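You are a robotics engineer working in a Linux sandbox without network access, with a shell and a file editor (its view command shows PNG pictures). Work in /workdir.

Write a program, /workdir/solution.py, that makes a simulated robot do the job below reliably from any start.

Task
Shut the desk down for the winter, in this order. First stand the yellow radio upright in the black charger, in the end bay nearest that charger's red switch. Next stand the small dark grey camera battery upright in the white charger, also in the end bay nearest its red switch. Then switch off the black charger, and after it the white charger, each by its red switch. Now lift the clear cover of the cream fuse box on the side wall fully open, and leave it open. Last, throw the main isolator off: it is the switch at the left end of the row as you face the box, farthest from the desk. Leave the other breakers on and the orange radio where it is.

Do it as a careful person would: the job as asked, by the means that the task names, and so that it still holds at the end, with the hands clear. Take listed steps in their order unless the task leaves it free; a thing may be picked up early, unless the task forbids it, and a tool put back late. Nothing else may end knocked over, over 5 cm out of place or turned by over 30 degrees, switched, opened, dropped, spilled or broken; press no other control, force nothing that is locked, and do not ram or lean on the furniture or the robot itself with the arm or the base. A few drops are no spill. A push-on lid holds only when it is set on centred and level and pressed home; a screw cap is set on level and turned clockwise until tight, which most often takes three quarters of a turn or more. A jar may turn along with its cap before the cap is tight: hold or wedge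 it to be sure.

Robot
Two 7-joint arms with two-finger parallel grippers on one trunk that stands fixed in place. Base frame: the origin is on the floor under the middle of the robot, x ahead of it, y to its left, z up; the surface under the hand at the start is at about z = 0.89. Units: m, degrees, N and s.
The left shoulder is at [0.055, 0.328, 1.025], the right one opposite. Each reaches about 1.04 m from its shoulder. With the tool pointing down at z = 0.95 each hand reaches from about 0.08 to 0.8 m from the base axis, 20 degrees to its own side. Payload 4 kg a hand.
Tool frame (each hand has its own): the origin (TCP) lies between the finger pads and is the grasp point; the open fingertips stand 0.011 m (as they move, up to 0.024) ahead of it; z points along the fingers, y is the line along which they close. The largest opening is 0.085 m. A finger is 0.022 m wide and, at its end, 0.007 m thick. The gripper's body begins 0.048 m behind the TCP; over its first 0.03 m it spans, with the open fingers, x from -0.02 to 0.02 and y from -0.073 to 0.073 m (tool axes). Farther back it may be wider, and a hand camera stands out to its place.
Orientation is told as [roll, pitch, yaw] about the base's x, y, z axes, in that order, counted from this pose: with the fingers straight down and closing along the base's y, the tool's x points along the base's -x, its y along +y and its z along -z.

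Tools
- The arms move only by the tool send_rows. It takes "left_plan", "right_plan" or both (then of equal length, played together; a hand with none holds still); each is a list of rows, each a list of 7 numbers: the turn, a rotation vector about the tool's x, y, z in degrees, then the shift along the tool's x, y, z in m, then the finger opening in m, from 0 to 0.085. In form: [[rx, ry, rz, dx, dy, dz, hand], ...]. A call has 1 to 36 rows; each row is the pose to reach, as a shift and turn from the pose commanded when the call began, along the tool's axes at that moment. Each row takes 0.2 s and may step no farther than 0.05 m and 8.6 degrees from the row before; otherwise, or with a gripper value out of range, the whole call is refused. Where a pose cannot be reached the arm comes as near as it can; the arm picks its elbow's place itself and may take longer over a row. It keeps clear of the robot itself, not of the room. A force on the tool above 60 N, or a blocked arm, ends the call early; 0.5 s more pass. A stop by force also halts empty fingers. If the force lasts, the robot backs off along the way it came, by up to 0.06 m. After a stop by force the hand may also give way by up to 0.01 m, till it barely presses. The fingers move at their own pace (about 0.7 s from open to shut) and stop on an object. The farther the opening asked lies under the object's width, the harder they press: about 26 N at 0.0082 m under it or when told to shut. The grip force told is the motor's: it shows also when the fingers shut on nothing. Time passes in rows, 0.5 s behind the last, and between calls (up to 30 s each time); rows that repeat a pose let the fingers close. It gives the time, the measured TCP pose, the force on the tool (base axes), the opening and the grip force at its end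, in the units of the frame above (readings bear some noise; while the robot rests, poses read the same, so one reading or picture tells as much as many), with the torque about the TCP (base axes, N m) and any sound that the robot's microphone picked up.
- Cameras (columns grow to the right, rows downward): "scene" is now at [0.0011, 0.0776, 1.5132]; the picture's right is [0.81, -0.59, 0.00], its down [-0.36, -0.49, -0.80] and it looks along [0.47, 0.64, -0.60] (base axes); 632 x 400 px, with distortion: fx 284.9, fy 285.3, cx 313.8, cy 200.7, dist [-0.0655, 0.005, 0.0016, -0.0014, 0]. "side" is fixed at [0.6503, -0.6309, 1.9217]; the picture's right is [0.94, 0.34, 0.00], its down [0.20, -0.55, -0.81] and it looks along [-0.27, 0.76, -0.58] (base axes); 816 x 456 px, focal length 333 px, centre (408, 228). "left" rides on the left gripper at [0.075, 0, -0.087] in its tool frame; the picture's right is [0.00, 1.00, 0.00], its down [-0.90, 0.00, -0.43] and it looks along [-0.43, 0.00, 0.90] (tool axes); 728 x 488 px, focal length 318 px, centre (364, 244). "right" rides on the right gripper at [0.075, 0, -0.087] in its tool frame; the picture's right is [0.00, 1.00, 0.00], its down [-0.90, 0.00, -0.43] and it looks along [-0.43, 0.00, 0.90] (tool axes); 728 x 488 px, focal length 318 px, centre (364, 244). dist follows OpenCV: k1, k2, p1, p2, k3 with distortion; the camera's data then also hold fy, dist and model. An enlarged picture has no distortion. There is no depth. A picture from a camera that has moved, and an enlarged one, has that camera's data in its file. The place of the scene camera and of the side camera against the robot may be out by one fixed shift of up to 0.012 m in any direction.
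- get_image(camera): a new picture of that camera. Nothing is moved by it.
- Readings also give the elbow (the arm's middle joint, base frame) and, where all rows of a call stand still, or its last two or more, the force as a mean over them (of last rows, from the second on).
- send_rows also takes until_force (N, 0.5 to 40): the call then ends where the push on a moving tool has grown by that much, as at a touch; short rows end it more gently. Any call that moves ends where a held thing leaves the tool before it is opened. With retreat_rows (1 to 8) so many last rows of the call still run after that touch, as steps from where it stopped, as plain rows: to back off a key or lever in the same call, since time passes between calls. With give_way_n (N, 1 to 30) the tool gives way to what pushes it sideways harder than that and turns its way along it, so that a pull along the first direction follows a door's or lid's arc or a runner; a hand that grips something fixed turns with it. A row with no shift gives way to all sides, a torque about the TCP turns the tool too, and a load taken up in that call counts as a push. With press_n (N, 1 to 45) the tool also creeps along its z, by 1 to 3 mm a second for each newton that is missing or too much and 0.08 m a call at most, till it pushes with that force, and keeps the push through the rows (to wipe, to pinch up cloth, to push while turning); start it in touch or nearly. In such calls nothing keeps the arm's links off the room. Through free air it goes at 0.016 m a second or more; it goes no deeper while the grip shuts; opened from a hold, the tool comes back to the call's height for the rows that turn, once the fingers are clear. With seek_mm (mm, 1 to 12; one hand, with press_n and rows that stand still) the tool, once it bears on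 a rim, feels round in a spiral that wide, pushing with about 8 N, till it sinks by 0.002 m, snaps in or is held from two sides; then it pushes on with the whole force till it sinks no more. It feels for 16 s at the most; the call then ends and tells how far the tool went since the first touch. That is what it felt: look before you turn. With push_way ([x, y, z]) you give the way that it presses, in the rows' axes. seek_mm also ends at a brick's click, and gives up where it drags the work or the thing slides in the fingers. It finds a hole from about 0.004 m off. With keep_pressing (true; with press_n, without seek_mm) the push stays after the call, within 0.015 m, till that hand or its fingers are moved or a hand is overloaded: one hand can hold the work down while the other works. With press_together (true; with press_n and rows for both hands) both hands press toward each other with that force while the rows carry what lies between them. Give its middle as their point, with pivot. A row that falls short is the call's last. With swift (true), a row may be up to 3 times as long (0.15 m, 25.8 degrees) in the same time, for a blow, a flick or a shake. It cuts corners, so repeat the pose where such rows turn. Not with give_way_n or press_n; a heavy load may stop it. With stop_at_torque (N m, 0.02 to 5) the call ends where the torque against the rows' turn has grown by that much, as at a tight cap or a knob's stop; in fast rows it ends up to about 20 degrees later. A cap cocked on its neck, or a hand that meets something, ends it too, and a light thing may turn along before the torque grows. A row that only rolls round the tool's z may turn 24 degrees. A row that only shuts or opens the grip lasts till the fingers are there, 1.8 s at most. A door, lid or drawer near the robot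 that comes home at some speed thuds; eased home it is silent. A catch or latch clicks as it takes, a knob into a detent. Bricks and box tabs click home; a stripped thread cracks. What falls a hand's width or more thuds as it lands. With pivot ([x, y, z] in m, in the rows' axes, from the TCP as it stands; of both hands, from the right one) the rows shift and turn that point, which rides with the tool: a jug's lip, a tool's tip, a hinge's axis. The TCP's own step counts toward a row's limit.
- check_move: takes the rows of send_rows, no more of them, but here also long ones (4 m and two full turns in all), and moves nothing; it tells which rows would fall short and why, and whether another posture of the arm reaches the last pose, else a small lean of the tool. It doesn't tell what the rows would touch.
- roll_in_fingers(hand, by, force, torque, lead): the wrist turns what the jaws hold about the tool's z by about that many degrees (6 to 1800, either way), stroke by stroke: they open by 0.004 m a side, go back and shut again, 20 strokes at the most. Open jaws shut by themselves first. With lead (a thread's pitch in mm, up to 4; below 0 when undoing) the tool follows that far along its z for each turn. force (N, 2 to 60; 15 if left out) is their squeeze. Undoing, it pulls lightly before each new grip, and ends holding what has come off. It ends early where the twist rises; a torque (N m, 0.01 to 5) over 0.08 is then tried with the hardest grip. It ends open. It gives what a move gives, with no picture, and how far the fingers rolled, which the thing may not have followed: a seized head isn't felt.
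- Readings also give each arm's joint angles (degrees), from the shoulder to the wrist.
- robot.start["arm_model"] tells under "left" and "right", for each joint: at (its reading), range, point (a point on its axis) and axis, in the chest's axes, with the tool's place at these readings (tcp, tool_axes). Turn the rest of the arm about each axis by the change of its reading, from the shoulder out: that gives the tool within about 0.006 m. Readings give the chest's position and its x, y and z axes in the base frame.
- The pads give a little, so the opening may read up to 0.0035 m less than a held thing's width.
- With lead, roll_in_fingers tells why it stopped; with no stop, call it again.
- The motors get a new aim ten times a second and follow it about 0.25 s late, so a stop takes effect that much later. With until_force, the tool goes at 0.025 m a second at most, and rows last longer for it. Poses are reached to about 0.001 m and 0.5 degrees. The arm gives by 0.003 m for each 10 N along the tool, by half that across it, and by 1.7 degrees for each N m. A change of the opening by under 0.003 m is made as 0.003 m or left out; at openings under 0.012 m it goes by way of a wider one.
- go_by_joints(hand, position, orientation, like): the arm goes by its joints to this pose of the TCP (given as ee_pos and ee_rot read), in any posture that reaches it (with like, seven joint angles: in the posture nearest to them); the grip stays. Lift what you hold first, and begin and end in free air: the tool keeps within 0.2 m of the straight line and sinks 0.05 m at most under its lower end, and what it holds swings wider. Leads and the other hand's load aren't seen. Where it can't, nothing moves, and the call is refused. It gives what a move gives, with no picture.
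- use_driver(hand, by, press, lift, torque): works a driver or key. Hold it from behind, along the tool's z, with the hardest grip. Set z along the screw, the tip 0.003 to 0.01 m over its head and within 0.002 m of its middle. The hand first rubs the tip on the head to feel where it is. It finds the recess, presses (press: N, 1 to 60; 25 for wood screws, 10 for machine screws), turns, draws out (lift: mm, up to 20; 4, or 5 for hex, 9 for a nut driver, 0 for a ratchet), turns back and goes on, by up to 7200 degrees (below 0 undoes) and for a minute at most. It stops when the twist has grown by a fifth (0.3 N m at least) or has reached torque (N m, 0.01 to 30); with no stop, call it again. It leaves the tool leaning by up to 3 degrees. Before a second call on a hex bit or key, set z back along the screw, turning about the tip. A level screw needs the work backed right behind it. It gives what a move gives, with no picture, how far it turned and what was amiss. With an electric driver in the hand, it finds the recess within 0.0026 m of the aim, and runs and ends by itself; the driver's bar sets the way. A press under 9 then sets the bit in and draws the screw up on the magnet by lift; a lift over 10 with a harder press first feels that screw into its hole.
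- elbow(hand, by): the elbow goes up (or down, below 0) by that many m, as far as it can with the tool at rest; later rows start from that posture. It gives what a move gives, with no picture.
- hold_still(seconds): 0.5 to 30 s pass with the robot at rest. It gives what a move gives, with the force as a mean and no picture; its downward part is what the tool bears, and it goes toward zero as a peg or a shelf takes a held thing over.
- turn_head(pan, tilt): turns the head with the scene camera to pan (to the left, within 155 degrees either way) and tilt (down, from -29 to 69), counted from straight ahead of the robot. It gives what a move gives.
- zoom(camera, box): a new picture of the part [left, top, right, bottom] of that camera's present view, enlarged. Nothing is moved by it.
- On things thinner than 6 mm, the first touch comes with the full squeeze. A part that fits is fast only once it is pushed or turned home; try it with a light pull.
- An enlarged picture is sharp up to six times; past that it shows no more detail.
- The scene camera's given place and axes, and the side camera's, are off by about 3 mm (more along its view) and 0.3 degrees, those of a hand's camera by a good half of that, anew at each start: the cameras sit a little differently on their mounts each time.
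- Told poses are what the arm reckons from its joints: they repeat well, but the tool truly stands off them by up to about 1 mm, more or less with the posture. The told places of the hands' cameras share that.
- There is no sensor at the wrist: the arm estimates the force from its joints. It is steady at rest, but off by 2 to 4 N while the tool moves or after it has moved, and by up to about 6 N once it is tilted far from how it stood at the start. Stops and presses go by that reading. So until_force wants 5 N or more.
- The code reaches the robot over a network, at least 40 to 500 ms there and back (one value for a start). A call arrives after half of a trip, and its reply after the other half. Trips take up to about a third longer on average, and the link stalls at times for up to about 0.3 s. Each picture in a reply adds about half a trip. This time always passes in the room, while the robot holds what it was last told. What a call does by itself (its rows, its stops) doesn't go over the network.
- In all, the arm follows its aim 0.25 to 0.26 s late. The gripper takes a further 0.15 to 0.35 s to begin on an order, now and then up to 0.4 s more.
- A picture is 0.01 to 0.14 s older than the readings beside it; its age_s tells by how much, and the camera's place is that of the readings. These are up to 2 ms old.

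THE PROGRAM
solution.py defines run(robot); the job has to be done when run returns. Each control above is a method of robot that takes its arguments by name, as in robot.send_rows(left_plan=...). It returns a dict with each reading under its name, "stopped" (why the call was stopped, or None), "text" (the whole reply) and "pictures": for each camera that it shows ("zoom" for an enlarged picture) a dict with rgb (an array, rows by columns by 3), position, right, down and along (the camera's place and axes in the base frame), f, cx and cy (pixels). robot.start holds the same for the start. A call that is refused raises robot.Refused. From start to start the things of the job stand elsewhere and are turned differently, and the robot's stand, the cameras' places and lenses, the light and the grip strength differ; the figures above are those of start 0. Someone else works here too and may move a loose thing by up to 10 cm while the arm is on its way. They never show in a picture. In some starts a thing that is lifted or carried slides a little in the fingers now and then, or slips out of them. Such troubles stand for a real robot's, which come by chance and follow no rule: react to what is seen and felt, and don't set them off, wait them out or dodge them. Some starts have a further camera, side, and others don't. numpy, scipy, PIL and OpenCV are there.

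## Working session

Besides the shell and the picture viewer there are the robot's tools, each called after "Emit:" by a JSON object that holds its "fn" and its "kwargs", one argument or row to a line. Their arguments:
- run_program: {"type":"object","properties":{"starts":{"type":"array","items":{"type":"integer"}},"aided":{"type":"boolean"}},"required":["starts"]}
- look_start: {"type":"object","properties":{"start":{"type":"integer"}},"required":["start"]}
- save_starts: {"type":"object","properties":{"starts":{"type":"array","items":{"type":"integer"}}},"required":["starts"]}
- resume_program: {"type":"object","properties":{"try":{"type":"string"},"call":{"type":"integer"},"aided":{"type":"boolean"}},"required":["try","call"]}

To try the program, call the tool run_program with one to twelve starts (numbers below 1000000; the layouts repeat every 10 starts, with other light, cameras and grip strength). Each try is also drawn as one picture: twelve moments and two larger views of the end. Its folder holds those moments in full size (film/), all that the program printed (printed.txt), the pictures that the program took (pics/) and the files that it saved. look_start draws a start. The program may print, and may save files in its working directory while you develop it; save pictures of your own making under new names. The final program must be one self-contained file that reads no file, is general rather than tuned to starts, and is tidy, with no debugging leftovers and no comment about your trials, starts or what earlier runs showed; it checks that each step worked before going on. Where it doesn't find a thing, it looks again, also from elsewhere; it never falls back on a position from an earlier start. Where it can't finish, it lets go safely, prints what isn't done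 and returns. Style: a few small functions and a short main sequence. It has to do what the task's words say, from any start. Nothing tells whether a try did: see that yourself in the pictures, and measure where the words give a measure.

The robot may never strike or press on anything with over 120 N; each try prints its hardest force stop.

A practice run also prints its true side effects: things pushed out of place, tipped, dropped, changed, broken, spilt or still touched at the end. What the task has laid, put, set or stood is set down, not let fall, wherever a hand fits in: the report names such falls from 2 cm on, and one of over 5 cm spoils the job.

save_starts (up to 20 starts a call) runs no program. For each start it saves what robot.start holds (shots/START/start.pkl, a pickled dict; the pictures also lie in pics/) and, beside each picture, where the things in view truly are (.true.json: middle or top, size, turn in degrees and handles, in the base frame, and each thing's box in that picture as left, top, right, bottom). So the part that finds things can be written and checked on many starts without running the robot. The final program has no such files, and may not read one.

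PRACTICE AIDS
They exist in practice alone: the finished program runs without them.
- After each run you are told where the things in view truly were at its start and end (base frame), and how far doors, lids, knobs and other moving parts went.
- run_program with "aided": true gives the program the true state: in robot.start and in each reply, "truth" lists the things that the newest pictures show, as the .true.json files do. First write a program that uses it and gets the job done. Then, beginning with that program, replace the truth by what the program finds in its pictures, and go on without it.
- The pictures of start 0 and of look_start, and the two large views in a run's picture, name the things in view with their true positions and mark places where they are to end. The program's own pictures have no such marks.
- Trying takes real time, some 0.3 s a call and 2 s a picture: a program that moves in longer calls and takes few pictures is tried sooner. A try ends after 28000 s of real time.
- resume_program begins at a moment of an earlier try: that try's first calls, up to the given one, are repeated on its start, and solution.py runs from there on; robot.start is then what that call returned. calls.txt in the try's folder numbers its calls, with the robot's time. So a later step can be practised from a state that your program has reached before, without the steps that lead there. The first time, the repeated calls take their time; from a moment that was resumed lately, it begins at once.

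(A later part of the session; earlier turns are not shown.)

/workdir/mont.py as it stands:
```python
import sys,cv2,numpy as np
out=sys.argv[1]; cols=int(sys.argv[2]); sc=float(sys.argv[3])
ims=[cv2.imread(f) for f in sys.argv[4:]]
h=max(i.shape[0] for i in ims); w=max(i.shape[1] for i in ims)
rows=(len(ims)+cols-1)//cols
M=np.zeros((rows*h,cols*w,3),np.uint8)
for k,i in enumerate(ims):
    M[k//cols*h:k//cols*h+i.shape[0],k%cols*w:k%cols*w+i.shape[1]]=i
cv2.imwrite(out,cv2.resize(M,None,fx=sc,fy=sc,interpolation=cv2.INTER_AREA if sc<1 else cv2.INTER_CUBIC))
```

Emit:
{"fn": "run_program", "kwargs": {
  "starts": [200,201,202,203,204,205,206,207,208,209],
  "aided": false
}}

```text
start 200: the program ran to its end; ended at 302 s after 106 calls; force stops 0; side effects: none; picture: runs/030_start200/film.png
truly, at the start (base frame, m): beach radio middle [0.435, 0.308, 0.982], turned -131.0 degrees; radio charger slot four top [0.698, 0.443, 0.915], turned -90.0 degrees; camera battery middle [0.278, 0.19, 0.911], turned 109.0 degrees; camera battery charger slot four top [0.698, 0.077, 0.915], turned -90.0 degrees; radio charger switch middle [0.639, 0.42, 0.922], turned to 50.0 degrees (shut 0.0, open 50.0); camera battery charger switch middle [0.639, 0.066, 0.922], turned to 50.0 degrees (shut 0.0, open 50.0); fuse box cover middle [0.1, 0.825, 1.407], turned to -0.0 degrees (shut 0.0, open 100.0); fuse box main breaker middle [-0.016, 0.841, 1.431], turned to 28.0 degrees (shut -28.0, open 28.0); rubber stamp middle [0.388, -0.25, 0.929], turned -90.0 degrees; small pot for sun cream middle [0.488, -0.38, 0.923], turned 61.0 degrees; beach radio middle [0.478, 0.52, 0.982], turned -95.0 degrees; lantern crank middle [0.628, -0.194, 1.061],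 turned to 0.0 degrees (shut 0.0, open 360.0); brass token middle [0.412, -0.52, 0.895], turned -91.0 degrees; brass token middle [0.449, -0.52, 0.895], turned -88.0 degrees; brass token middle [0.485, -0.52, 0.895], turned -94.0 degrees; brass token middle [0.413, -0.556, 0.895], turned -89.0 degrees
truly, at the end (base frame, m): beach radio middle [0.694, 0.442, 1.007], turned -90.0 degrees; radio charger slot four top [0.694, 0.442, 0.915], turned -91.0 degrees; camera battery middle [0.696, 0.078, 0.936], turned 90.0 degrees; camera battery charger slot four top [0.694, 0.076, 0.915], turned -91.0 degrees; radio charger switch middle [0.626, 0.42, 0.922], turned to -0.0 degrees (shut 0.0, open 50.0); fuse box cover middle [0.1, 0.805, 1.521], turned to 100.0 degrees (shut 0.0, open 100.0); fuse box main breaker middle [-0.016, 0.841, 1.414], turned to -28.0 degrees (shut -28.0, open 28.0); fuse box lights breaker middle [0.01, 0.846, 1.429], turned to 28.0 degrees (shut -28.0, open 28.0); fuse box sockets breaker middle [0.028, 0.846, 1.429], turned to 28.0 degrees (shut -28.0, open 28.0); fuse box oven breaker middle [0.19, 0.846, 1.429], turned to 28.0 degrees (shut -28.0, open 28.0); brass token middle [0.413, -0.592, 0.895], turned -88.0 degrees; coin middle [0.412, -0.64, 0.895], turned -90.0 degrees; brass token middle [0.413, -0.556, 0.895], turned -89.0 degrees; coin middle [0.412, -0.678, 0.895], turned -90.0 degrees; brass token middle [0.412, -0.52, 0.895], turned -91.0 degrees; brass token middle [0.45, -0.592, 0.895], turned -94.0 degrees
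truly, parts that move: radio charger switch turns from 0 (shut) to 50 (open) degrees: 50 at the start, -0 to 50 on the way, -0 at the end; camera battery charger switch turns from 0 (shut) to 50 (open) degrees: 50 at the start, -0 to 50 on the way, -0 at the end; fuse box cover turns from 0 (shut) to 100 (open) degrees: -0 at the start, -0 to 100 on the way, 100 at the end; fuse box main breaker turns from -28 (shut) to 28 (open) degrees: 28 at the start, -28 to 28 on the way, -28 at the end; lantern crank turns from 0 (shut) to 360 (open) degrees: 0 at the start, 0 to 0 on the way, 0 at the end; fuse box sockets breaker turns from -28 (shut) to 28 (open) degrees: 28 at the start, 28 to 28 on the way, 28 at the end; fuse box lights breaker turns from -28 (shut) to 28 (open) degrees: 28 at the start, 28 to 28 on the way, 28 at the end; first aid cabinet door turns from 0 (shut) to 105 (open) degrees: 0 at the start, 0 to 0 on the way, 0 at the end
Done: find the chargers.
Done: stand the yellow radio in the black charger.
Done: stand the battery in the white charger.
Done: switch off the black charger.
Done: switch off the white charger.
Done: open the fuse box.
Done: throw the main isolator off.

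start 201: the program ran to its end; ended at 301 s after 117 calls; force stops 0; side effects: none; picture: runs/030_start201/film.png
truly, at the start (base frame, m): beach radio middle [0.677, -0.077, 0.982], turned -16.0 degrees; radio charger slot four top [0.948, -0.393, 0.915], turned -135.0 degrees; camera battery middle [0.635, -0.236, 0.911], turned -87.0 degrees; camera battery charger slot four top [0.689, -0.651, 0.915], turned -135.0 degrees; radio charger switch middle [0.89, -0.367, 0.922], turned to 50.0 degrees (shut 0.0, open 50.0); camera battery charger switch middle [0.64, -0.617, 0.922], turned to 50.0 degrees (shut 0.0, open 50.0); fuse box cover middle [0.796, 0.301, 1.407], turned to -0.0 degrees (shut 0.0, open 100.0); fuse box main breaker middle [0.725, 0.394, 1.431], turned to 28.0 degrees (shut -28.0, open 28.0); lesson card middle [0.366, -0.479, 0.89], turned -131.0 degrees; rubber stamp middle [0.239, -0.663, 0.929], turned -135.0 degrees
truly, at the end (base frame, m): beach radio middle [0.943, -0.389, 1.007], turned -137.0 degrees; radio charger slot four top [0.943, -0.39, 0.915], turned -136.0 degrees; camera battery middle [0.683, -0.648, 0.936], turned -136.0 degrees; camera battery charger slot four top [0.683, -0.648, 0.915], turned -137.0 degrees; radio charger switch middle [0.879, -0.356, 0.922], turned to -0.0 degrees (shut 0.0, open 50.0); camera battery charger switch middle [0.628, -0.606, 0.922], turned to -0.0 degrees (shut 0.0, open 50.0); fuse box cover middle [0.781, 0.286, 1.521], turned to 100.0 degrees (shut 0.0, open 100.0); fuse box main breaker middle [0.725, 0.394, 1.414], turned to -28.0 degrees (shut -28.0, open 28.0); fuse box lights breaker middle [0.746, 0.379, 1.429], turned to 28.0 degrees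 (shut -28.0, open 28.0); fuse box sockets breaker middle [0.759, 0.366, 1.429], turned to 28.0 degrees (shut -28.0, open 28.0); fuse box oven breaker middle [0.874, 0.251, 1.429], turned to 28.0 degrees (shut -28.0, open 28.0); rubber stamp middle [0.239, -0.663, 0.929], turned -135.0 degrees; small pot for sun cream middle [0.218, -0.826, 0.923], turned 16.0 degrees; lantern crank middle [0.448, -0.793, 1.061], turned to 0.0 degrees (shut 0.0, open 360.0); brass token middle [0.065, -0.871, 0.895], turned -136.0 degrees; lesson card middle [0.366, -0.479, 0.89], turned -131.0 degrees
truly, parts that move: radio charger switch turns from 0 (shut) to 50 (open) degrees: 50 at the start, -0 to 50 on the way, -0 at the end; camera battery charger switch turns from 0 (shut) to 50 (open) degrees: 50 at the start, -0 to 50 on the way, -0 at the end; fuse box cover turns from 0 (shut) to 100 (open) degrees: -0 at the start, -0 to 100 on the way, 100 at the end; fuse box main breaker turns from -28 (shut) to 28 (open) degrees: 28 at the start, -28 to 28 on the way, -28 at the end; lantern switch turns from 0 (shut) to 50 (open) degrees: -0 at the start, -0 to -0 on the way, -0 at the end; lantern crank turns from 0 (shut) to 360 (open) degrees: 0 at the start, 0 to 0 on the way, 0 at the end; first aid cabinet door turns from 0 (shut) to 105 (open) degrees: 0 at the start, 0 to 0 on the way, 0 at the end; keys drawer of the desk slides from 0 (shut) to 420 (open) mm: 0 at the start, 0 to 0 on the way, 0 at the end
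Done: find the chargers.
Done: stand the yellow radio in the black charger.
Done: stand the battery in the white charger.
Done: switch off the black charger.
Done: switch off the white charger.
Done: open the fuse box.
Done: throw the main isolator off.

start 202: the program ran to its end; ended at 340 s after 120 calls; force stops 0; side effects: none; picture: runs/030_start202/film.png
truly, at the start (base frame, m): beach radio middle [0.567, 0.442, 0.982], turned 97.0 degrees; radio charger slot four top [0.798, 0.543, 0.915], turned -90.0 degrees; camera battery middle [0.619, 0.168, 0.911], turned -167.0 degrees; camera battery charger slot four top [0.798, 0.177, 0.915], turned -90.0 degrees; radio charger switch middle [0.739, 0.52, 0.922], turned to 50.0 degrees (shut 0.0, open 50.0); camera battery charger switch middle [0.739, 0.166, 0.922], turned to 50.0 degrees (shut 0.0, open 50.0); fuse box cover middle [0.2, 0.925, 1.407], turned to -0.0 degrees (shut 0.0, open 100.0); fuse box main breaker middle [0.084, 0.941, 1.431], turned to 28.0 degrees (shut -28.0, open 28.0); brass token middle [0.512, -0.42, 0.895], turned -91.0 degrees; brass token middle [0.513, -0.456, 0.895], turned -89.0 degrees; rubber stamp middle [0.488, -0.15, 0.929], turned -90.0 degrees; brass token middle [0.549, -0.42, 0.895], turned -88.0 degrees; small pot for sun cream middle [0.588, -0.28, 0.923], turned 61.0 degrees; brass token middle [0.513, -0.492, 0.895], turned -88.0 degrees; brass token middle [0.549, -0.456, 0.895], turned -87.0 degrees; brass token middle [0.585, -0.42, 0.895], turned -94.0 degrees
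truly, at the end (base frame, m): beach radio middle [0.797, 0.542, 1.007], turned 90.0 degrees; radio charger slot four top [0.796, 0.542, 0.915], turned -90.0 degrees; camera battery middle [0.797, 0.177, 0.936], turned -91.0 degrees; camera battery charger slot four top [0.796, 0.176, 0.915], turned -91.0 degrees; camera battery charger switch middle [0.727, 0.166, 0.922], turned to -0.0 degrees (shut 0.0, open 50.0); fuse box cover middle [0.2, 0.905, 1.521], turned to 100.0 degrees (shut 0.0, open 100.0); fuse box main breaker middle [0.084, 0.941, 1.414], turned to -28.0 degrees (shut -28.0, open 28.0); fuse box lights breaker middle [0.11, 0.946, 1.429], turned to 28.0 degrees (shut -28.0, open 28.0); fuse box sockets breaker middle [0.128, 0.946, 1.429], turned to 28.0 degrees (shut -28.0, open 28.0); fuse box oven breaker middle [0.29, 0.946, 1.429], turned to 28.0 degrees (shut -28.0, open 28.0)
truly, parts that move: radio charger switch turns from 0 (shut) to 50 (open) degrees: 50 at the start, -0 to 50 on the way, -0 at the end; camera battery charger switch turns from 0 (shut) to 50 (open) degrees: 50 at the start, -0 to 50 on the way, -0 at the end; fuse box cover turns from 0 (shut) to 100 (open) degrees: -0 at the start, -0 to 100 on the way, 100 at the end; fuse box main breaker turns from -28 (shut) to 28 (open) degrees: 28 at the start, -28 to 28 on the way, -28 at the end; first aid cabinet door turns from 0 (shut) to 105 (open) degrees: 0 at the start, 0 to 0 on the way, 0 at the end; keys drawer of the desk slides from 0 (shut) to 420 (open) mm: 0 at the start, 0 to 0 on the way, 0 at the end; lantern crank turns from 0 (shut) to 360 (open) degrees: 0 at the start, 0 to 0 on the way, 0 at the end; lantern switch turns from 0 (shut) to 50 (open) degrees: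 -0 at the start, -0 to -0 on the way, -0 at the end
Done: find the chargers.
Done: stand the yellow radio in the black charger.
Done: stand the battery in the white charger.
Done: switch off the black charger.
Done: switch off the white charger.
Done: open the fuse box.
Done: throw the main isolator off.

start 203: the program ran to its end; ended at 350 s after 120 calls; force stops 0; side effects: none; picture: runs/030_start203/film.png
truly, at the start (base frame, m): beach radio middle [0.614, -0.432, 0.982], turned -87.0 degrees; radio charger slot four top [0.877, -0.464, 0.915], turned -135.0 degrees; camera battery middle [0.471, -0.389, 0.911], turned -53.0 degrees; camera battery charger slot four top [0.619, -0.722, 0.915], turned -135.0 degrees; radio charger switch middle [0.819, -0.437, 0.922], turned to 50.0 degrees (shut 0.0, open 50.0); camera battery charger switch middle [0.569, -0.688, 0.922], turned to 50.0 degrees (shut 0.0, open 50.0); fuse box cover middle [0.725, 0.23, 1.407], turned to -0.0 degrees (shut 0.0, open 100.0); fuse box main breaker middle [0.654, 0.323, 1.431], turned to 28.0 degrees (shut -28.0, open 28.0); lesson card middle [0.296, -0.55, 0.89], turned -131.0 degrees; fuse box lights breaker middle [0.676, 0.308, 1.429], turned to 28.0 degrees (shut -28.0, open 28.0); fuse box sockets breaker middle [0.688, 0.295, 1.429], turned to 28.0 degrees (shut -28.0, open 28.0); beach radio middle [0.776, -0.253, 0.982], turned -140.0 degrees
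truly, at the end (base frame, m): beach radio middle [0.875, -0.462, 1.007], turned -135.0 degrees; radio charger slot four top [0.876, -0.463, 0.915], turned -135.0 degrees; camera battery middle [0.616, -0.72, 0.936], turned -136.0 degrees; camera battery charger slot four top [0.616, -0.72, 0.915], turned -136.0 degrees; radio charger switch middle [0.811, -0.43, 0.922], turned to -0.0 degrees (shut 0.0, open 50.0); camera battery charger switch middle [0.56, -0.679, 0.922], turned to -0.0 degrees (shut 0.0, open 50.0); fuse box cover middle [0.71, 0.215, 1.521], turned to 100.0 degrees (shut 0.0, open 100.0); fuse box main breaker middle [0.654, 0.323, 1.414], turned to -28.0 degrees (shut -28.0, open 28.0); fuse box lights breaker middle [0.676, 0.308, 1.429], turned to 28.0 degrees (shut -28.0, open 28.0); fuse box sockets breaker middle [0.688, 0.295, 1.429], turned to 28.0 degrees (shut -28.0, open 28.0); fuse box oven breaker middle [0.803, 0.181, 1.429], turned to 28.0 degrees (shut -28.0, open 28.0); rubber stamp middle [0.168, -0.734, 0.929], turned -135.0 degrees; lesson card middle [0.296, -0.55, 0.89], turned -131.0 degrees; lantern crank middle [0.378, -0.864, 1.061], turned to 0.0 degrees (shut 0.0, open 360.0); lantern switch middle [0.324, -0.798, 0.911], turned to -0.0 degrees (shut 0.0, open 50.0); small pot for sun cream middle [0.147, -0.897, 0.923], turned 16.0 degrees
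truly, parts that move: radio charger switch turns from 0 (shut) to 50 (open) degrees: 50 at the start, -0 to 50 on the way, -0 at the end; camera battery charger switch turns from 0 (shut) to 50 (open) degrees: 50 at the start, -0 to 50 on the way, -0 at the end; fuse box cover turns from 0 (shut) to 100 (open) degrees: -0 at the start, -0 to 100 on the way, 100 at the end; fuse box main breaker turns from -28 (shut) to 28 (open) degrees: 28 at the start, -28 to 28 on the way, -28 at the end; fuse box lights breaker turns from -28 (shut) to 28 (open) degrees: 28 at the start, 28 to 28 on the way, 28 at the end; fuse box sockets breaker turns from -28 (shut) to 28 (open) degrees: 28 at the start, 28 to 28 on the way, 28 at the end; lantern switch turns from 0 (shut) to 50 (open) degrees: -0 at the start, -0 to -0 on the way, -0 at the end; lantern crank turns from 0 (shut) to 360 (open) degrees: 0 at the start, 0 to 0 on the way, 0 at the end
Done: find the chargers.
Done: stand the yellow radio in the black charger.
Done: stand the battery in the white charger.
Done: switch off the black charger.
Done: switch off the white charger.
Done: open the fuse box.
Done: throw the main isolator off.

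start 204: the program ran to its end; ended at 355 s after 129 calls; force stops 0; side effects: none; picture: runs/030_start204/film.png
truly, at the start (base frame, m): beach radio middle [0.467, 0.261, 0.982], turned -116.0 degrees; radio charger slot four top [0.698, 0.443, 0.915], turned -90.0 degrees; camera battery middle [0.517, 0.3, 0.911], turned -92.0 degrees; camera battery charger slot four top [0.698, 0.077, 0.915], turned -90.0 degrees; radio charger switch middle [0.639, 0.42, 0.922], turned to 50.0 degrees (shut 0.0, open 50.0); camera battery charger switch middle [0.639, 0.066, 0.922], turned to 50.0 degrees (shut 0.0, open 50.0); fuse box cover middle [0.1, 0.825, 1.407], turned to -0.0 degrees (shut 0.0, open 100.0); fuse box main breaker middle [-0.016, 0.841, 1.431], turned to 28.0 degrees (shut -28.0, open 28.0); rubber stamp middle [0.388, -0.25, 0.929], turned -90.0 degrees; small pot for sun cream middle [0.488, -0.38, 0.923], turned 61.0 degrees; beach radio middle [0.478, 0.52, 0.982], turned -95.0 degrees; lantern crank middle [0.628, -0.194, 1.061], turned to 0.0 degrees (shut 0.0, open 360.0); brass token middle [0.412, -0.52, 0.895], turned -91.0 degrees; brass token middle [0.449, -0.52, 0.895], turned -88.0 degrees; brass token middle [0.485, -0.52, 0.895], turned -94.0 degrees; brass token middle [0.413, -0.556, 0.895], turned -89.0 degrees
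truly, at the end (base frame, m): beach radio middle [0.697, 0.443, 1.007], turned -91.0 degrees; radio charger slot four top [0.695, 0.442, 0.915], turned -90.0 degrees; camera battery middle [0.693, 0.077, 0.936], turned -91.0 degrees; camera battery charger slot four top [0.695, 0.076, 0.915], turned -91.0 degrees; radio charger switch middle [0.627, 0.42, 0.922], turned to -0.0 degrees (shut 0.0, open 50.0); camera battery charger switch middle [0.626, 0.066, 0.922], turned to -0.0 degrees (shut 0.0, open 50.0); fuse box cover middle [0.1, 0.805, 1.521], turned to 100.0 degrees (shut 0.0, open 100.0); fuse box main breaker middle [-0.016, 0.841, 1.414], turned to -28.0 degrees (shut -28.0, open 28.0); fuse box lights breaker middle [0.01, 0.846, 1.429], turned to 28.0 degrees (shut -28.0, open 28.0); fuse box sockets breaker middle [0.028, 0.846, 1.429], turned to 28.0 degrees (shut -28.0, open 28.0); fuse box oven breaker middle [0.19, 0.846, 1.429], turned to 28.0 degrees (shut -28.0, open 28.0); brass token middle [0.413, -0.592, 0.895], turned -88.0 degrees; coin middle [0.412, -0.64, 0.895], turned -90.0 degrees; brass token middle [0.413, -0.556, 0.895], turned -89.0 degrees; brass token middle [0.412, -0.52, 0.895], turned -91.0 degrees; coin middle [0.412, -0.678, 0.895], turned -90.0 degrees
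truly, parts that move: radio charger switch turns from 0 (shut) to 50 (open) degrees: 50 at the start, -0 to 50 on the way, -0 at the end; camera battery charger switch turns from 0 (shut) to 50 (open) degrees: 50 at the start, -0 to 50 on the way, -0 at the end; fuse box cover turns from 0 (shut) to 100 (open) degrees: -0 at the start, -0 to 100 on the way, 100 at the end; fuse box main breaker turns from -28 (shut) to 28 (open) degrees: 28 at the start, -28 to 28 on the way, -28 at the end; lantern crank turns from 0 (shut) to 360 (open) degrees: 0 at the start, 0 to 0 on the way, 0 at the end; fuse box sockets breaker turns from -28 (shut) to 28 (open) degrees: 28 at the start, 28 to 28 on the way, 28 at the end; fuse box lights breaker turns from -28 (shut) to 28 (open) degrees: 28 at the start, 28 to 28 on the way, 28 at the end; first aid cabinet door turns from 0 (shut) to 105 (open) degrees: 0 at the start, 0 to 0 on the way, 0 at the end
Done: find the chargers.
Done: stand the yellow radio in the black charger.
Done: stand the battery in the white charger.
Done: switch off the black charger.
Done: switch off the white charger.
Done: open the fuse box.
Done: throw the main isolator off.

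start 205: the program ran to its end; ended at 346 s after 119 calls; force stops 0; side effects: none; picture: runs/030_start205/film.png
truly, at the start (base frame, m): beach radio middle [0.489, 0.436, 0.982], turned 157.0 degrees; radio charger slot four top [0.798, 0.543, 0.915], turned -90.0 degrees; camera battery middle [0.536, 0.33, 0.911], turned -166.0 degrees; camera battery charger slot four top [0.798, 0.177, 0.915], turned -90.0 degrees; radio charger switch middle [0.739, 0.52, 0.922], turned to 50.0 degrees (shut 0.0, open 50.0); camera battery charger switch middle [0.739, 0.166, 0.922], turned to 50.0 degrees (shut 0.0, open 50.0); fuse box cover middle [0.2, 0.925, 1.407], turned to -0.0 degrees (shut 0.0, open 100.0); fuse box main breaker middle [0.084, 0.941, 1.431], turned to 28.0 degrees (shut -28.0, open 28.0); brass token middle [0.512, -0.42, 0.895], turned -91.0 degrees; brass token middle [0.513, -0.456, 0.895], turned -89.0 degrees; rubber stamp middle [0.488, -0.15, 0.929], turned -90.0 degrees; brass token middle [0.549, -0.42, 0.895], turned -88.0 degrees; small pot for sun cream middle [0.588, -0.28, 0.923], turned 61.0 degrees; brass token middle [0.513, -0.492, 0.895], turned -88.0 degrees; brass token middle [0.549, -0.456, 0.895], turned -87.0 degrees; brass token middle [0.585, -0.42, 0.895], turned -94.0 degrees
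truly, at the end (base frame, m): beach radio middle [0.791, 0.541, 1.007], turned 89.0 degrees; radio charger slot four top [0.79, 0.541, 0.915], turned -91.0 degrees; camera battery middle [0.788, 0.175, 0.936], turned 88.0 degrees; camera battery charger slot four top [0.787, 0.174, 0.915], turned -92.0 degrees; radio charger switch middle [0.721, 0.52, 0.922], turned to -0.0 degrees (shut 0.0, open 50.0); camera battery charger switch middle [0.718, 0.166, 0.922], turned to -0.0 degrees (shut 0.0, open 50.0); fuse box cover middle [0.2, 0.905, 1.521], turned to 100.0 degrees (shut 0.0, open 100.0); fuse box main breaker middle [0.084, 0.941, 1.414], turned to -28.0 degrees (shut -28.0, open 28.0); fuse box lights breaker middle [0.11, 0.946, 1.429], turned to 28.0 degrees (shut -28.0, open 28.0); fuse box sockets breaker middle [0.128, 0.946, 1.429], turned to 28.0 degrees (shut -28.0, open 28.0); fuse box oven breaker middle [0.29, 0.946, 1.429], turned to 28.0 degrees (shut -28.0, open 28.0)
truly, parts that move: radio charger switch turns from 0 (shut) to 50 (open) degrees: 50 at the start, -0 to 50 on the way, -0 at the end; camera battery charger switch turns from 0 (shut) to 50 (open) degrees: 50 at the start, -0 to 50 on the way, -0 at the end; fuse box cover turns from 0 (shut) to 100 (open) degrees: -0 at the start, -0 to 100 on the way, 100 at the end; fuse box main breaker turns from -28 (shut) to 28 (open) degrees: 28 at the start, -28 to 28 on the way, -28 at the end; fuse box sockets breaker turns from -28 (shut) to 28 (open) degrees: 28 at the start, 28 to 28 on the way, 28 at the end; first aid cabinet door turns from 0 (shut) to 105 (open) degrees: 0 at the start, 0 to 0 on the way, 0 at the end; keys drawer of the desk slides from 0 (shut) to 420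 (open) mm: 0 at the start, 0 to 0 on the way, 0 at the end; bands drawer of the desk slides from 0 (shut) to 420 (open) mm: 0 at the start, 0 to 0 on the way, 0 at the end
Done: find the chargers.
Done: stand the yellow radio in the black charger.
Done: stand the battery in the white charger.
Done: switch off the black charger.
Done: switch off the white charger.
Done: open the fuse box.
Done: throw the main isolator off.

start 206: the program ran to its end; ended at 287 s after 115 calls; force stops 0; side effects: none; picture: runs/030_start206/film.png
truly, at the start (base frame, m): beach radio middle [0.486, -0.301, 0.982], turned -159.0 degrees; radio charger slot four top [0.877, -0.464, 0.915], turned -135.0 degrees; camera battery middle [0.621, -0.279, 0.911], turned 80.0 degrees; camera battery charger slot four top [0.619, -0.722, 0.915], turned -135.0 degrees; radio charger switch middle [0.819, -0.437, 0.922], turned to 50.0 degrees (shut 0.0, open 50.0); camera battery charger switch middle [0.569, -0.688, 0.922], turned to 50.0 degrees (shut 0.0, open 50.0); fuse box cover middle [0.725, 0.23, 1.407], turned to -0.0 degrees (shut 0.0, open 100.0); fuse box main breaker middle [0.654, 0.323, 1.431], turned to 28.0 degrees (shut -28.0, open 28.0); lesson card middle [0.296, -0.55, 0.89], turned -131.0 degrees; fuse box lights breaker middle [0.676, 0.308, 1.429], turned to 28.0 degrees (shut -28.0, open 28.0); fuse box sockets breaker middle [0.688, 0.295, 1.429], turned to 28.0 degrees (shut -28.0, open 28.0); beach radio middle [0.776, -0.253, 0.982], turned -140.0 degrees
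truly, at the end (base frame, m): beach radio middle [0.877, -0.464, 1.007], turned -134.0 degrees; radio charger slot four top [0.877, -0.463, 0.915], turned -135.0 degrees; camera battery middle [0.619, -0.722, 0.936], turned 45.0 degrees; camera battery charger slot four top [0.618, -0.722, 0.915], turned -135.0 degrees; camera battery charger switch middle [0.562, -0.681, 0.922], turned to -0.0 degrees (shut 0.0, open 50.0); fuse box cover middle [0.71, 0.215, 1.521], turned to 100.0 degrees (shut 0.0, open 100.0); fuse box main breaker middle [0.654, 0.323, 1.414], turned to -28.0 degrees (shut -28.0, open 28.0); fuse box lights breaker middle [0.676, 0.308, 1.429], turned to 28.0 degrees (shut -28.0, open 28.0); fuse box sockets breaker middle [0.688, 0.295, 1.429], turned to 28.0 degrees (shut -28.0, open 28.0); fuse box oven breaker middle [0.803, 0.181, 1.429], turned to 28.0 degrees (shut -28.0, open 28.0); rubber stamp middle [0.168, -0.734, 0.929], turned -135.0 degrees; lesson card middle [0.296, -0.55, 0.89], turned -131.0 degrees; lantern crank middle [0.378, -0.864, 1.061], turned to 0.0 degrees (shut 0.0, open 360.0); lantern switch middle [0.324, -0.798, 0.911], turned to -0.0 degrees (shut 0.0, open 50.0); small pot for sun cream middle [0.147, -0.897, 0.923], turned 16.0 degrees
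truly, parts that move: radio charger switch turns from 0 (shut) to 50 (open) degrees: 50 at the start, -0 to 50 on the way, -0 at the end; camera battery charger switch turns from 0 (shut) to 50 (open) degrees: 50 at the start, -0 to 50 on the way, -0 at the end; fuse box cover turns from 0 (shut) to 100 (open) degrees: -0 at the start, -0 to 100 on the way, 100 at the end; fuse box main breaker turns from -28 (shut) to 28 (open) degrees: 28 at the start, -28 to 28 on the way, -28 at the end; fuse box lights breaker turns from -28 (shut) to 28 (open) degrees: 28 at the start, 28 to 28 on the way, 28 at the end; fuse box sockets breaker turns from -28 (shut) to 28 (open) degrees: 28 at the start, 28 to 28 on the way, 28 at the end; lantern crank turns from 0 (shut) to 360 (open) degrees: 0 at the start, 0 to 0 on the way, 0 at the end; lantern switch turns from 0 (shut) to 50 (open) degrees: -0 at the start, -0 to -0 on the way, -0 at the end
Done: find the chargers.
Done: stand the yellow radio in the black charger.
Done: stand the battery in the white charger.
Done: switch off the black charger.
Done: switch off the white charger.
Done: open the fuse box.
Done: throw the main isolator off.

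start 207: the program ran to its end; ended at 302 s after 117 calls; force stops 0; side effects: none; picture: runs/030_start207/film.png
truly, at the start (base frame, m): beach radio middle [0.54, -0.271, 0.982], turned 83.0 degrees; radio charger slot four top [0.877, -0.464, 0.915], turned -135.0 degrees; camera battery middle [0.479, -0.433, 0.911], turned -62.0 degrees; camera battery charger slot four top [0.619, -0.722, 0.915], turned -135.0 degrees; radio charger switch middle [0.819, -0.437, 0.922], turned to 50.0 degrees (shut 0.0, open 50.0); camera battery charger switch middle [0.569, -0.688, 0.922], turned to 50.0 degrees (shut 0.0, open 50.0); fuse box cover middle [0.725, 0.23, 1.407], turned to -0.0 degrees (shut 0.0, open 100.0); fuse box main breaker middle [0.654, 0.323, 1.431], turned to 28.0 degrees (shut -28.0, open 28.0); lesson card middle [0.296, -0.55, 0.89], turned -131.0 degrees; fuse box lights breaker middle [0.676, 0.308, 1.429], turned to 28.0 degrees (shut -28.0, open 28.0); fuse box sockets breaker middle [0.688, 0.295, 1.429], turned to 28.0 degrees (shut -28.0, open 28.0); beach radio middle [0.776, -0.253, 0.982], turned -140.0 degrees
truly, at the end (base frame, m): beach radio middle [0.876, -0.463, 1.007], turned 44.0 degrees; radio charger slot four top [0.876, -0.463, 0.915], turned -135.0 degrees; camera battery middle [0.617, -0.721, 0.936], turned 45.0 degrees; camera battery charger slot four top [0.617, -0.721, 0.915], turned -135.0 degrees; camera battery charger switch middle [0.561, -0.68, 0.922], turned to -0.0 degrees (shut 0.0, open 50.0); fuse box cover middle [0.71, 0.215, 1.521], turned to 100.0 degrees (shut 0.0, open 100.0); fuse box main breaker middle [0.654, 0.323, 1.414], turned to -28.0 degrees (shut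 -28.0, open 28.0); fuse box lights breaker middle [0.676, 0.308, 1.429], turned to 28.0 degrees (shut -28.0, open 28.0); fuse box sockets breaker middle [0.688, 0.295, 1.429], turned to 28.0 degrees (shut -28.0, open 28.0); fuse box oven breaker middle [0.803, 0.181, 1.429], turned to 28.0 degrees (shut -28.0, open 28.0); rubber stamp middle [0.168, -0.734, 0.929], turned -135.0 degrees; lesson card middle [0.296, -0.55, 0.89], turned -131.0 degrees; lantern crank middle [0.378, -0.864, 1.061], turned to 0.0 degrees (shut 0.0, open 360.0); lantern switch middle [0.324, -0.798, 0.911], turned to -0.0 degrees (shut 0.0, open 50.0); small pot for sun cream middle [0.147, -0.897, 0.923], turned 16.0 degrees
truly, parts that move: radio charger switch turns from 0 (shut) to 50 (open) degrees: 50 at the start, -0 to 50 on the way, -0 at the end; camera battery charger switch turns from 0 (shut) to 50 (open) degrees: 50 at the start, -0 to 50 on the way, -0 at the end; fuse box cover turns from 0 (shut) to 100 (open) degrees: -0 at the start, -0 to 100 on the way, 100 at the end; fuse box main breaker turns from -28 (shut) to 28 (open) degrees: 28 at the start, -28 to 28 on the way, -28 at the end; fuse box lights breaker turns from -28 (shut) to 28 (open) degrees: 28 at the start, 28 to 28 on the way, 28 at the end; fuse box sockets breaker turns from -28 (shut) to 28 (open) degrees: 28 at the start, 28 to 28 on the way, 28 at the end; lantern switch turns from 0 (shut) to 50 (open) degrees: -0 at the start, -0 to -0 on the way, -0 at the end; lantern crank turns from 0 (shut) to 360 (open) degrees: 0 at the start, 0 to 0 on the way, 0 at the end
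Done: find the chargers.
Done: stand the yellow radio in the black charger.
Done: stand the battery in the white charger.
Done: switch off the black charger.
Done: switch off the white charger.
Done: open the fuse box.
Done: throw the main isolator off.

start 208: the program ran to its end; ended at 437 s after 131 calls; force stops 0; side effects: none; picture: runs/030_start208/film.png
truly, at the start (base frame, m): beach radio middle [0.405, 0.372, 0.982], turned 161.0 degrees; radio charger slot four top [0.698, 0.543, 0.915], turned -90.0 degrees; camera battery middle [0.564, 0.22, 0.911], turned -159.0 degrees; camera battery charger slot four top [0.698, 0.177, 0.915], turned -90.0 degrees; camera battery charger switch middle [0.639, 0.166, 0.922], turned to 50.0 degrees (shut 0.0, open 50.0); fuse box cover middle [0.1, 0.925, 1.407], turned to -0.0 degrees (shut 0.0, open 100.0); fuse box main breaker middle [-0.016, 0.941, 1.431], turned to 28.0 degrees (shut -28.0, open 28.0); small pot for sun cream middle [0.488, -0.28, 0.923], turned 61.0 degrees; brass token middle [0.412, -0.42, 0.895], turned -91.0 degrees; brass token middle [0.449, -0.42, 0.895], turned -88.0 degrees; brass token middle [0.413, -0.456, 0.895], turned -89.0 degrees; brass token middle [0.485, -0.42, 0.895], turned -94.0 degrees; brass token middle [0.449, -0.456, 0.895], turned -87.0 degrees; rubber stamp middle [0.388, -0.15, 0.929], turned -90.0 degrees; brass token middle [0.413, -0.492, 0.895], turned -88.0 degrees; brass token middle [0.484, -0.457, 0.895], turned -89.0 degrees
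truly, at the end (base frame, m): beach radio middle [0.535, 0.536, 0.913], turned 105.0 degrees; radio charger slot four top [0.698, 0.542, 0.915], turned -90.0 degrees; camera battery middle [0.564, 0.22, 0.911], turned -159.0 degrees; camera battery charger slot four top [0.698, 0.177, 0.915], turned -90.0 degrees; radio charger switch middle [0.639, 0.52, 0.922], turned to 50.0 degrees (shut 0.0, open 50.0); camera battery charger switch middle [0.639, 0.166, 0.922], turned to 50.0 degrees (shut 0.0, open 50.0); fuse box cover middle [0.1, 0.925, 1.407], turned to -0.0 degrees (shut 0.0, open 100.0); coin middle [0.412, -0.578, 0.895], turned -90.0 degrees; coin middle [0.412, -0.54, 0.895], turned -90.0 degrees; desk bell plunger middle [0.448, -0.73, 0.945], slid to -0.0 (shut 0.0, open 0.003); brass token middle [0.413, -0.492, 0.895], turned -88.0 degrees; beach radio middle [0.478, 0.62, 0.982], turned -95.0 degrees; brass token middle [0.413, -0.456, 0.895], turned -89.0 degrees; coin middle [0.448, -0.578, 0.895], turned -90.0 degrees
truly, parts that move: camera battery charger switch turns from 0 (shut) to 50 (open) degrees: 50 at the start, 50 to 50 on the way, 50 at the end; fuse box cover turns from 0 (shut) to 100 (open) degrees: -0 at the start, -0 to -0 on the way, -0 at the end; fuse box main breaker turns from -28 (shut) to 28 (open) degrees: 28 at the start, 28 to 28 on the way, 28 at the end; fuse box sockets breaker turns from -28 (shut) to 28 (open) degrees: 28 at the start, 28 to 28 on the way, 28 at the end; fuse box lights breaker turns from -28 (shut) to 28 (open) degrees: 28 at the start, 28 to 28 on the way, 28 at the end; radio charger switch turns from 0 (shut) to 50 (open) degrees: 50 at the start, 50 to 50 on the way, 50 at the end;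 desk bell plunger slides from 0 (shut) to 3 (open) mm: -0 at the start, -0 to -0 on the way, -0 at the end; first aid cabinet door turns from 0 (shut) to 105 (open) degrees: 0 at the start, 0 to 0 on the way, 0 at the end
Done: find the chargers.
Trouble: the left hand fell 0.010 m short.
Trouble: it is out of reach.
Trouble: it is out of reach.
Trouble: it is out of reach.
Trouble: it is out of reach.
Trouble: it is out of reach.
Not done: stand the yellow radio in the black charger.
Not done: stand the battery in the white charger.
Not done: switch off the black charger.
Not done: switch off the white charger.
Not done: open the fuse box.
Not done: throw the main isolator off.

start 209: the program ran to its end; ended at 296 s after 117 calls; force stops 0; side effects: none; picture: runs/030_start209/film.png
truly, at the start (base frame, m): beach radio middle [0.622, -0.229, 0.982], turned 44.0 degrees; radio charger slot four top [0.877, -0.464, 0.915], turned -135.0 degrees; camera battery middle [0.414, -0.57, 0.911], turned 130.0 degrees; camera battery charger slot four top [0.619, -0.722, 0.915], turned -135.0 degrees; radio charger switch middle [0.819, -0.437, 0.922], turned to 50.0 degrees (shut 0.0, open 50.0); camera battery charger switch middle [0.569, -0.688, 0.922], turned to 50.0 degrees (shut 0.0, open 50.0); fuse box cover middle [0.725, 0.23, 1.407], turned to -0.0 degrees (shut 0.0, open 100.0); fuse box main breaker middle [0.654, 0.323, 1.431], turned to 28.0 degrees (shut -28.0, open 28.0); lesson card middle [0.296, -0.55, 0.89], turned -131.0 degrees; fuse box lights breaker middle [0.676, 0.308, 1.429], turned to 28.0 degrees (shut -28.0, open 28.0); fuse box sockets breaker middle [0.688, 0.295, 1.429], turned to 28.0 degrees (shut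 -28.0, open 28.0); beach radio middle [0.776, -0.253, 0.982], turned -140.0 degrees
truly, at the end (base frame, m): beach radio middle [0.873, -0.46, 1.007], turned 45.0 degrees; radio charger slot four top [0.872, -0.46, 0.915], turned -136.0 degrees; camera battery middle [0.615, -0.717, 0.936], turned -136.0 degrees; camera battery charger slot four top [0.614, -0.719, 0.915], turned -136.0 degrees; radio charger switch middle [0.808, -0.427, 0.922], turned to -0.0 degrees (shut 0.0, open 50.0); camera battery charger switch middle [0.559, -0.677, 0.922], turned to -0.0 degrees (shut 0.0, open 50.0); fuse box cover middle [0.71, 0.215, 1.521], turned to 100.0 degrees (shut 0.0, open 100.0); fuse box main breaker middle [0.654, 0.323, 1.414], turned to -28.0 degrees (shut -28.0, open 28.0); fuse box lights breaker middle [0.676, 0.308, 1.429], turned to 28.0 degrees (shut -28.0, open 28.0); fuse box sockets breaker middle [0.688, 0.295, 1.429], turned to 28.0 degrees (shut -28.0, open 28.0); fuse box oven breaker middle [0.803, 0.181, 1.429], turned to 28.0 degrees (shut -28.0, open 28.0); rubber stamp middle [0.168, -0.734, 0.929], turned -135.0 degrees; lesson card middle [0.296, -0.55, 0.89], turned -131.0 degrees; lantern crank middle [0.378, -0.864, 1.061], turned to 0.0 degrees (shut 0.0, open 360.0); lantern switch middle [0.324, -0.798, 0.911], turned to -0.0 degrees (shut 0.0, open 50.0); small pot for sun cream middle [0.147, -0.897, 0.923], turned 16.0 degrees
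truly, parts that move: radio charger switch turns from 0 (shut) to 50 (open) degrees: 50 at the start, -0 to 50 on the way, -0 at the end; camera battery charger switch turns from 0 (shut) to 50 (open) degrees: 50 at the start, -0 to 50 on the way, -0 at the end; fuse box cover turns from 0 (shut) to 100 (open) degrees: -0 at the start, -0 to 100 on the way, 100 at the end; fuse box main breaker turns from -28 (shut) to 28 (open) degrees: 28 at the start, -28 to 28 on the way, -28 at the end; fuse box lights breaker turns from -28 (shut) to 28 (open) degrees: 28 at the start, 28 to 28 on the way, 28 at the end; fuse box sockets breaker turns from -28 (shut) to 28 (open) degrees: 28 at the start, 28 to 28 on the way, 28 at the end; lantern crank turns from 0 (shut) to 360 (open) degrees: 0 at the start, 0 to 0 on the way, 0 at the end; lantern switch turns from 0 (shut) to 50 (open) degrees: -0 at the start, -0 to -0 on the way, -0 at the end
Done: find the chargers.
Done: stand the yellow radio in the black charger.
Done: stand the battery in the white charger.
Done: switch off the black charger.
Done: switch off the white charger.
Done: open the fuse box.
Done: throw the main isolator off.
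```

View /workdir/runs/030_start208/film.png

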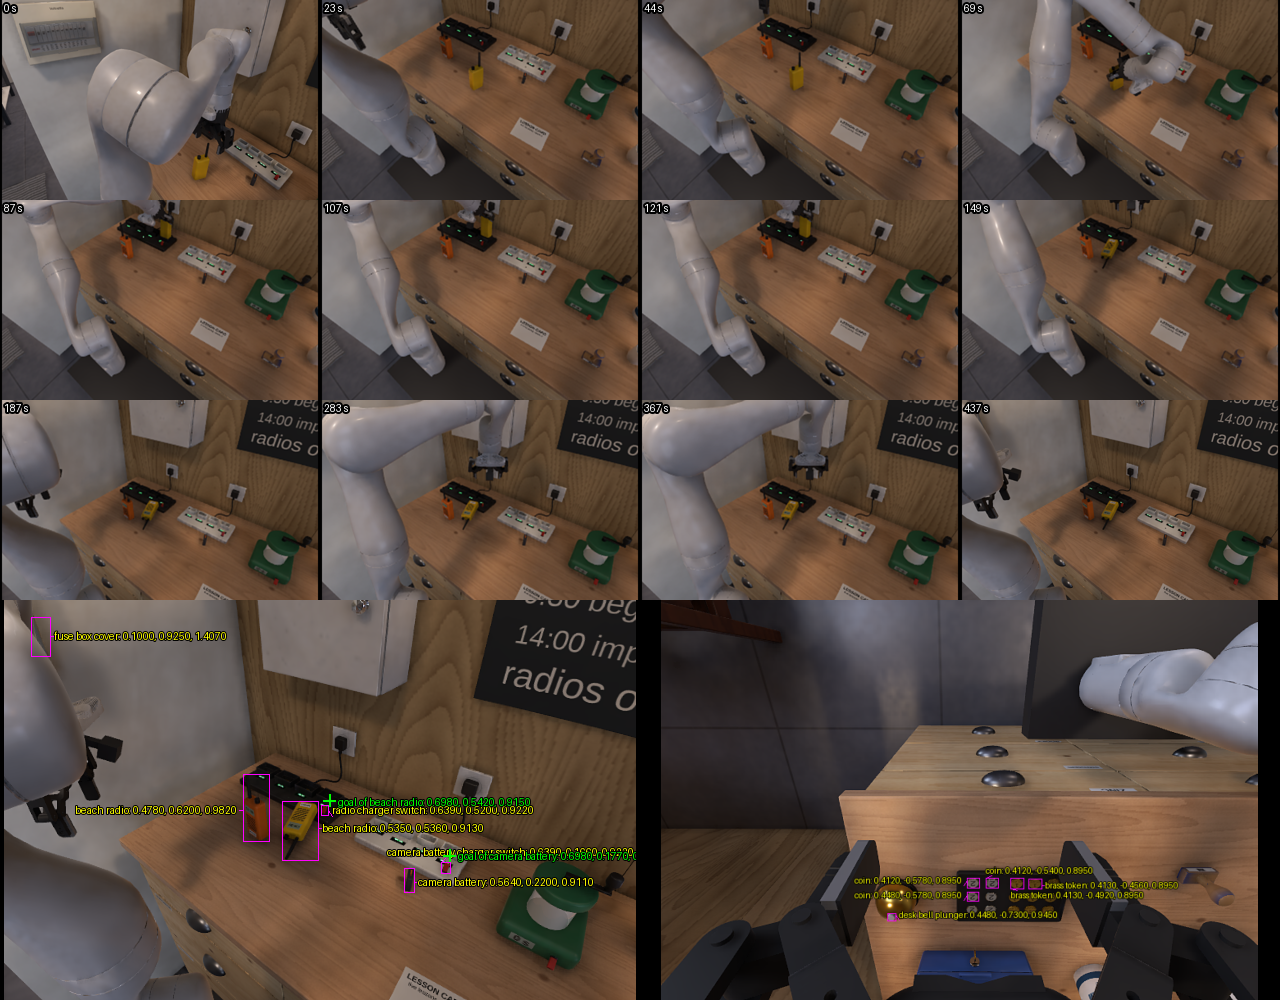

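```bash
cd /workdir && cp solution.py /tmp/solution_v030.py && cp -r src /tmp/src_v030 && ls runs/030_start208 runs/030_start208/film && head -48 runs/030_start208/calls.txt | tr '\n' ';' && ls runs/030_start208/pics | grep png | head -30 | tr '\n' ' '
```

```text
runs/030_start208:
calls.txt
film
film.png
pics
printed.txt
solution.py

runs/030_start208/film:
00_0s.png
01_23s.png
02_44s.png
03_69s.png
04_87s.png
05_107s.png
06_121s.png
07_149s.png
08_187s.png
09_283s.png
10_367s.png
11_437s.png
1 4.2 s send_rows;2 8.7 s send_rows;3 10.9 s turn_head;4 11.2 s zoom;5 13.3 s turn_head;6 13.6 s zoom;7 16.6 s turn_head;8 16.9 s zoom;9 18.8 s turn_head;10 19.1 s zoom;11 21.2 s turn_head;12 21.6 s zoom;13 23.4 s turn_head;14 23.8 s zoom;15 26.2 s turn_head;16 26.5 s zoom;17 28.4 s turn_head;18 28.7 s zoom;19 31.4 s turn_head;20 31.8 s zoom;21 33.8 s turn_head;22 34.1 s zoom;23 44.5 s send_rows;24 47.8 s send_rows;25 48.1 s zoom;26 54.3 s send_rows;27 61.4 s send_rows;28 61.7 s zoom;29 63.9 s send_rows;30 64.3 s zoom;31 66.3 s send_rows;32 68.9 s send_rows;33 73.0 s send_rows;34 73.3 s zoom;35 73.9 s zoom;36 76.5 s send_rows;37 79.0 s send_rows;38 80.9 s send_rows;39 81.2 s zoom;40 81.8 s zoom;41 84.6 s send_rows;42 87.0 s send_rows;43 88.8 s send_rows;44 89.1 s zoom;45 89.7 s zoom;46 92.1 s send_rows;47 93.8 s send_rows;48 95.6 s send_rows;000_left.png 000_right.png 000_scene.png 000_side.png 005_zoom.png 007_zoom.png 010_zoom.png 012_zoom.png 014_zoom.png 017_zoom.png 019_zoom.png 021_zoom.png 024_zoom.png 027_zoom.png 031_zoom.png 036_zoom.png 038_zoom.png 043_zoom.png 044_zoom.png 049_zoom.png 050_zoom.png 056_zoom.png 057_zoom.png 062_zoom.png 063_zoom.png 068_zoom.png 069_zoom.png 074_zoom.png 075_zoom.png 080_zoom.png 
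```

```bash
cd /workdir/runs/030_start208 && sed -n 46,85p calls.txt | tr '\n' ';'; ls pics | grep png | sed -n 30,48p | tr '\n' ' '; cd pics; python3 ../../../mont.py /workdir/v/m.png 3 0.62 036_zoom.png 038_zoom.png 043_zoom.png 044_zoom.png 049_zoom.png 050_zoom.png 074_zoom.png 075_zoom.png 081_zoom.png; cat 044_zoom.json
```

```text
46 92.1 s send_rows;47 93.8 s send_rows;48 95.6 s send_rows;49 95.9 s zoom;50 96.5 s zoom;51 99.3 s send_rows;52 101.6 s send_rows;53 103.4 s send_rows;54 103.8 s zoom;55 104.3 s zoom;56 106.7 s send_rows;57 108.3 s send_rows;58 110.2 s send_rows;59 110.6 s zoom;60 111.1 s zoom;61 113.8 s send_rows;62 116.2 s send_rows;63 118.0 s send_rows;64 118.3 s zoom;65 118.9 s zoom;66 121.2 s send_rows;67 122.9 s send_rows;68 124.7 s send_rows;69 125.0 s zoom;70 125.6 s zoom;71 128.1 s send_rows;72 129.7 s send_rows;73 131.5 s send_rows;74 131.8 s zoom;75 132.4 s zoom;76 134.7 s send_rows;77 138.9 s send_rows;78 141.1 s send_rows;79 143.5 s send_rows;80 145.8 s send_rows;81 148.8 s send_rows;82 151.4 s send_rows;83 151.8 s zoom;84 158.7 s send_rows;85 160.2 s turn_head;080_zoom.png 081_zoom.png 086_zoom.png 087_zoom.png 092_zoom.png 093_zoom.png 103_zoom.png 107_zoom.png 110_zoom.png 112_zoom.png 117_zoom.png 120_zoom.png 123_zoom.png 125_zoom.png 129_zoom.png 132_zoom.png 135_zoom.png 137_zoom.png 141_zoom.png {"position": [0.5049, 0.5081, 1.0721], "right": [-0.0094, 1.0, -0.0034], "down": [0.3322, 0.0064, 0.9432], "along": [0.9431, 0.0076, -0.3323], "f": 318.1, "cx": 364.0, "cy": 244.0, "age_s": 0.024}
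```

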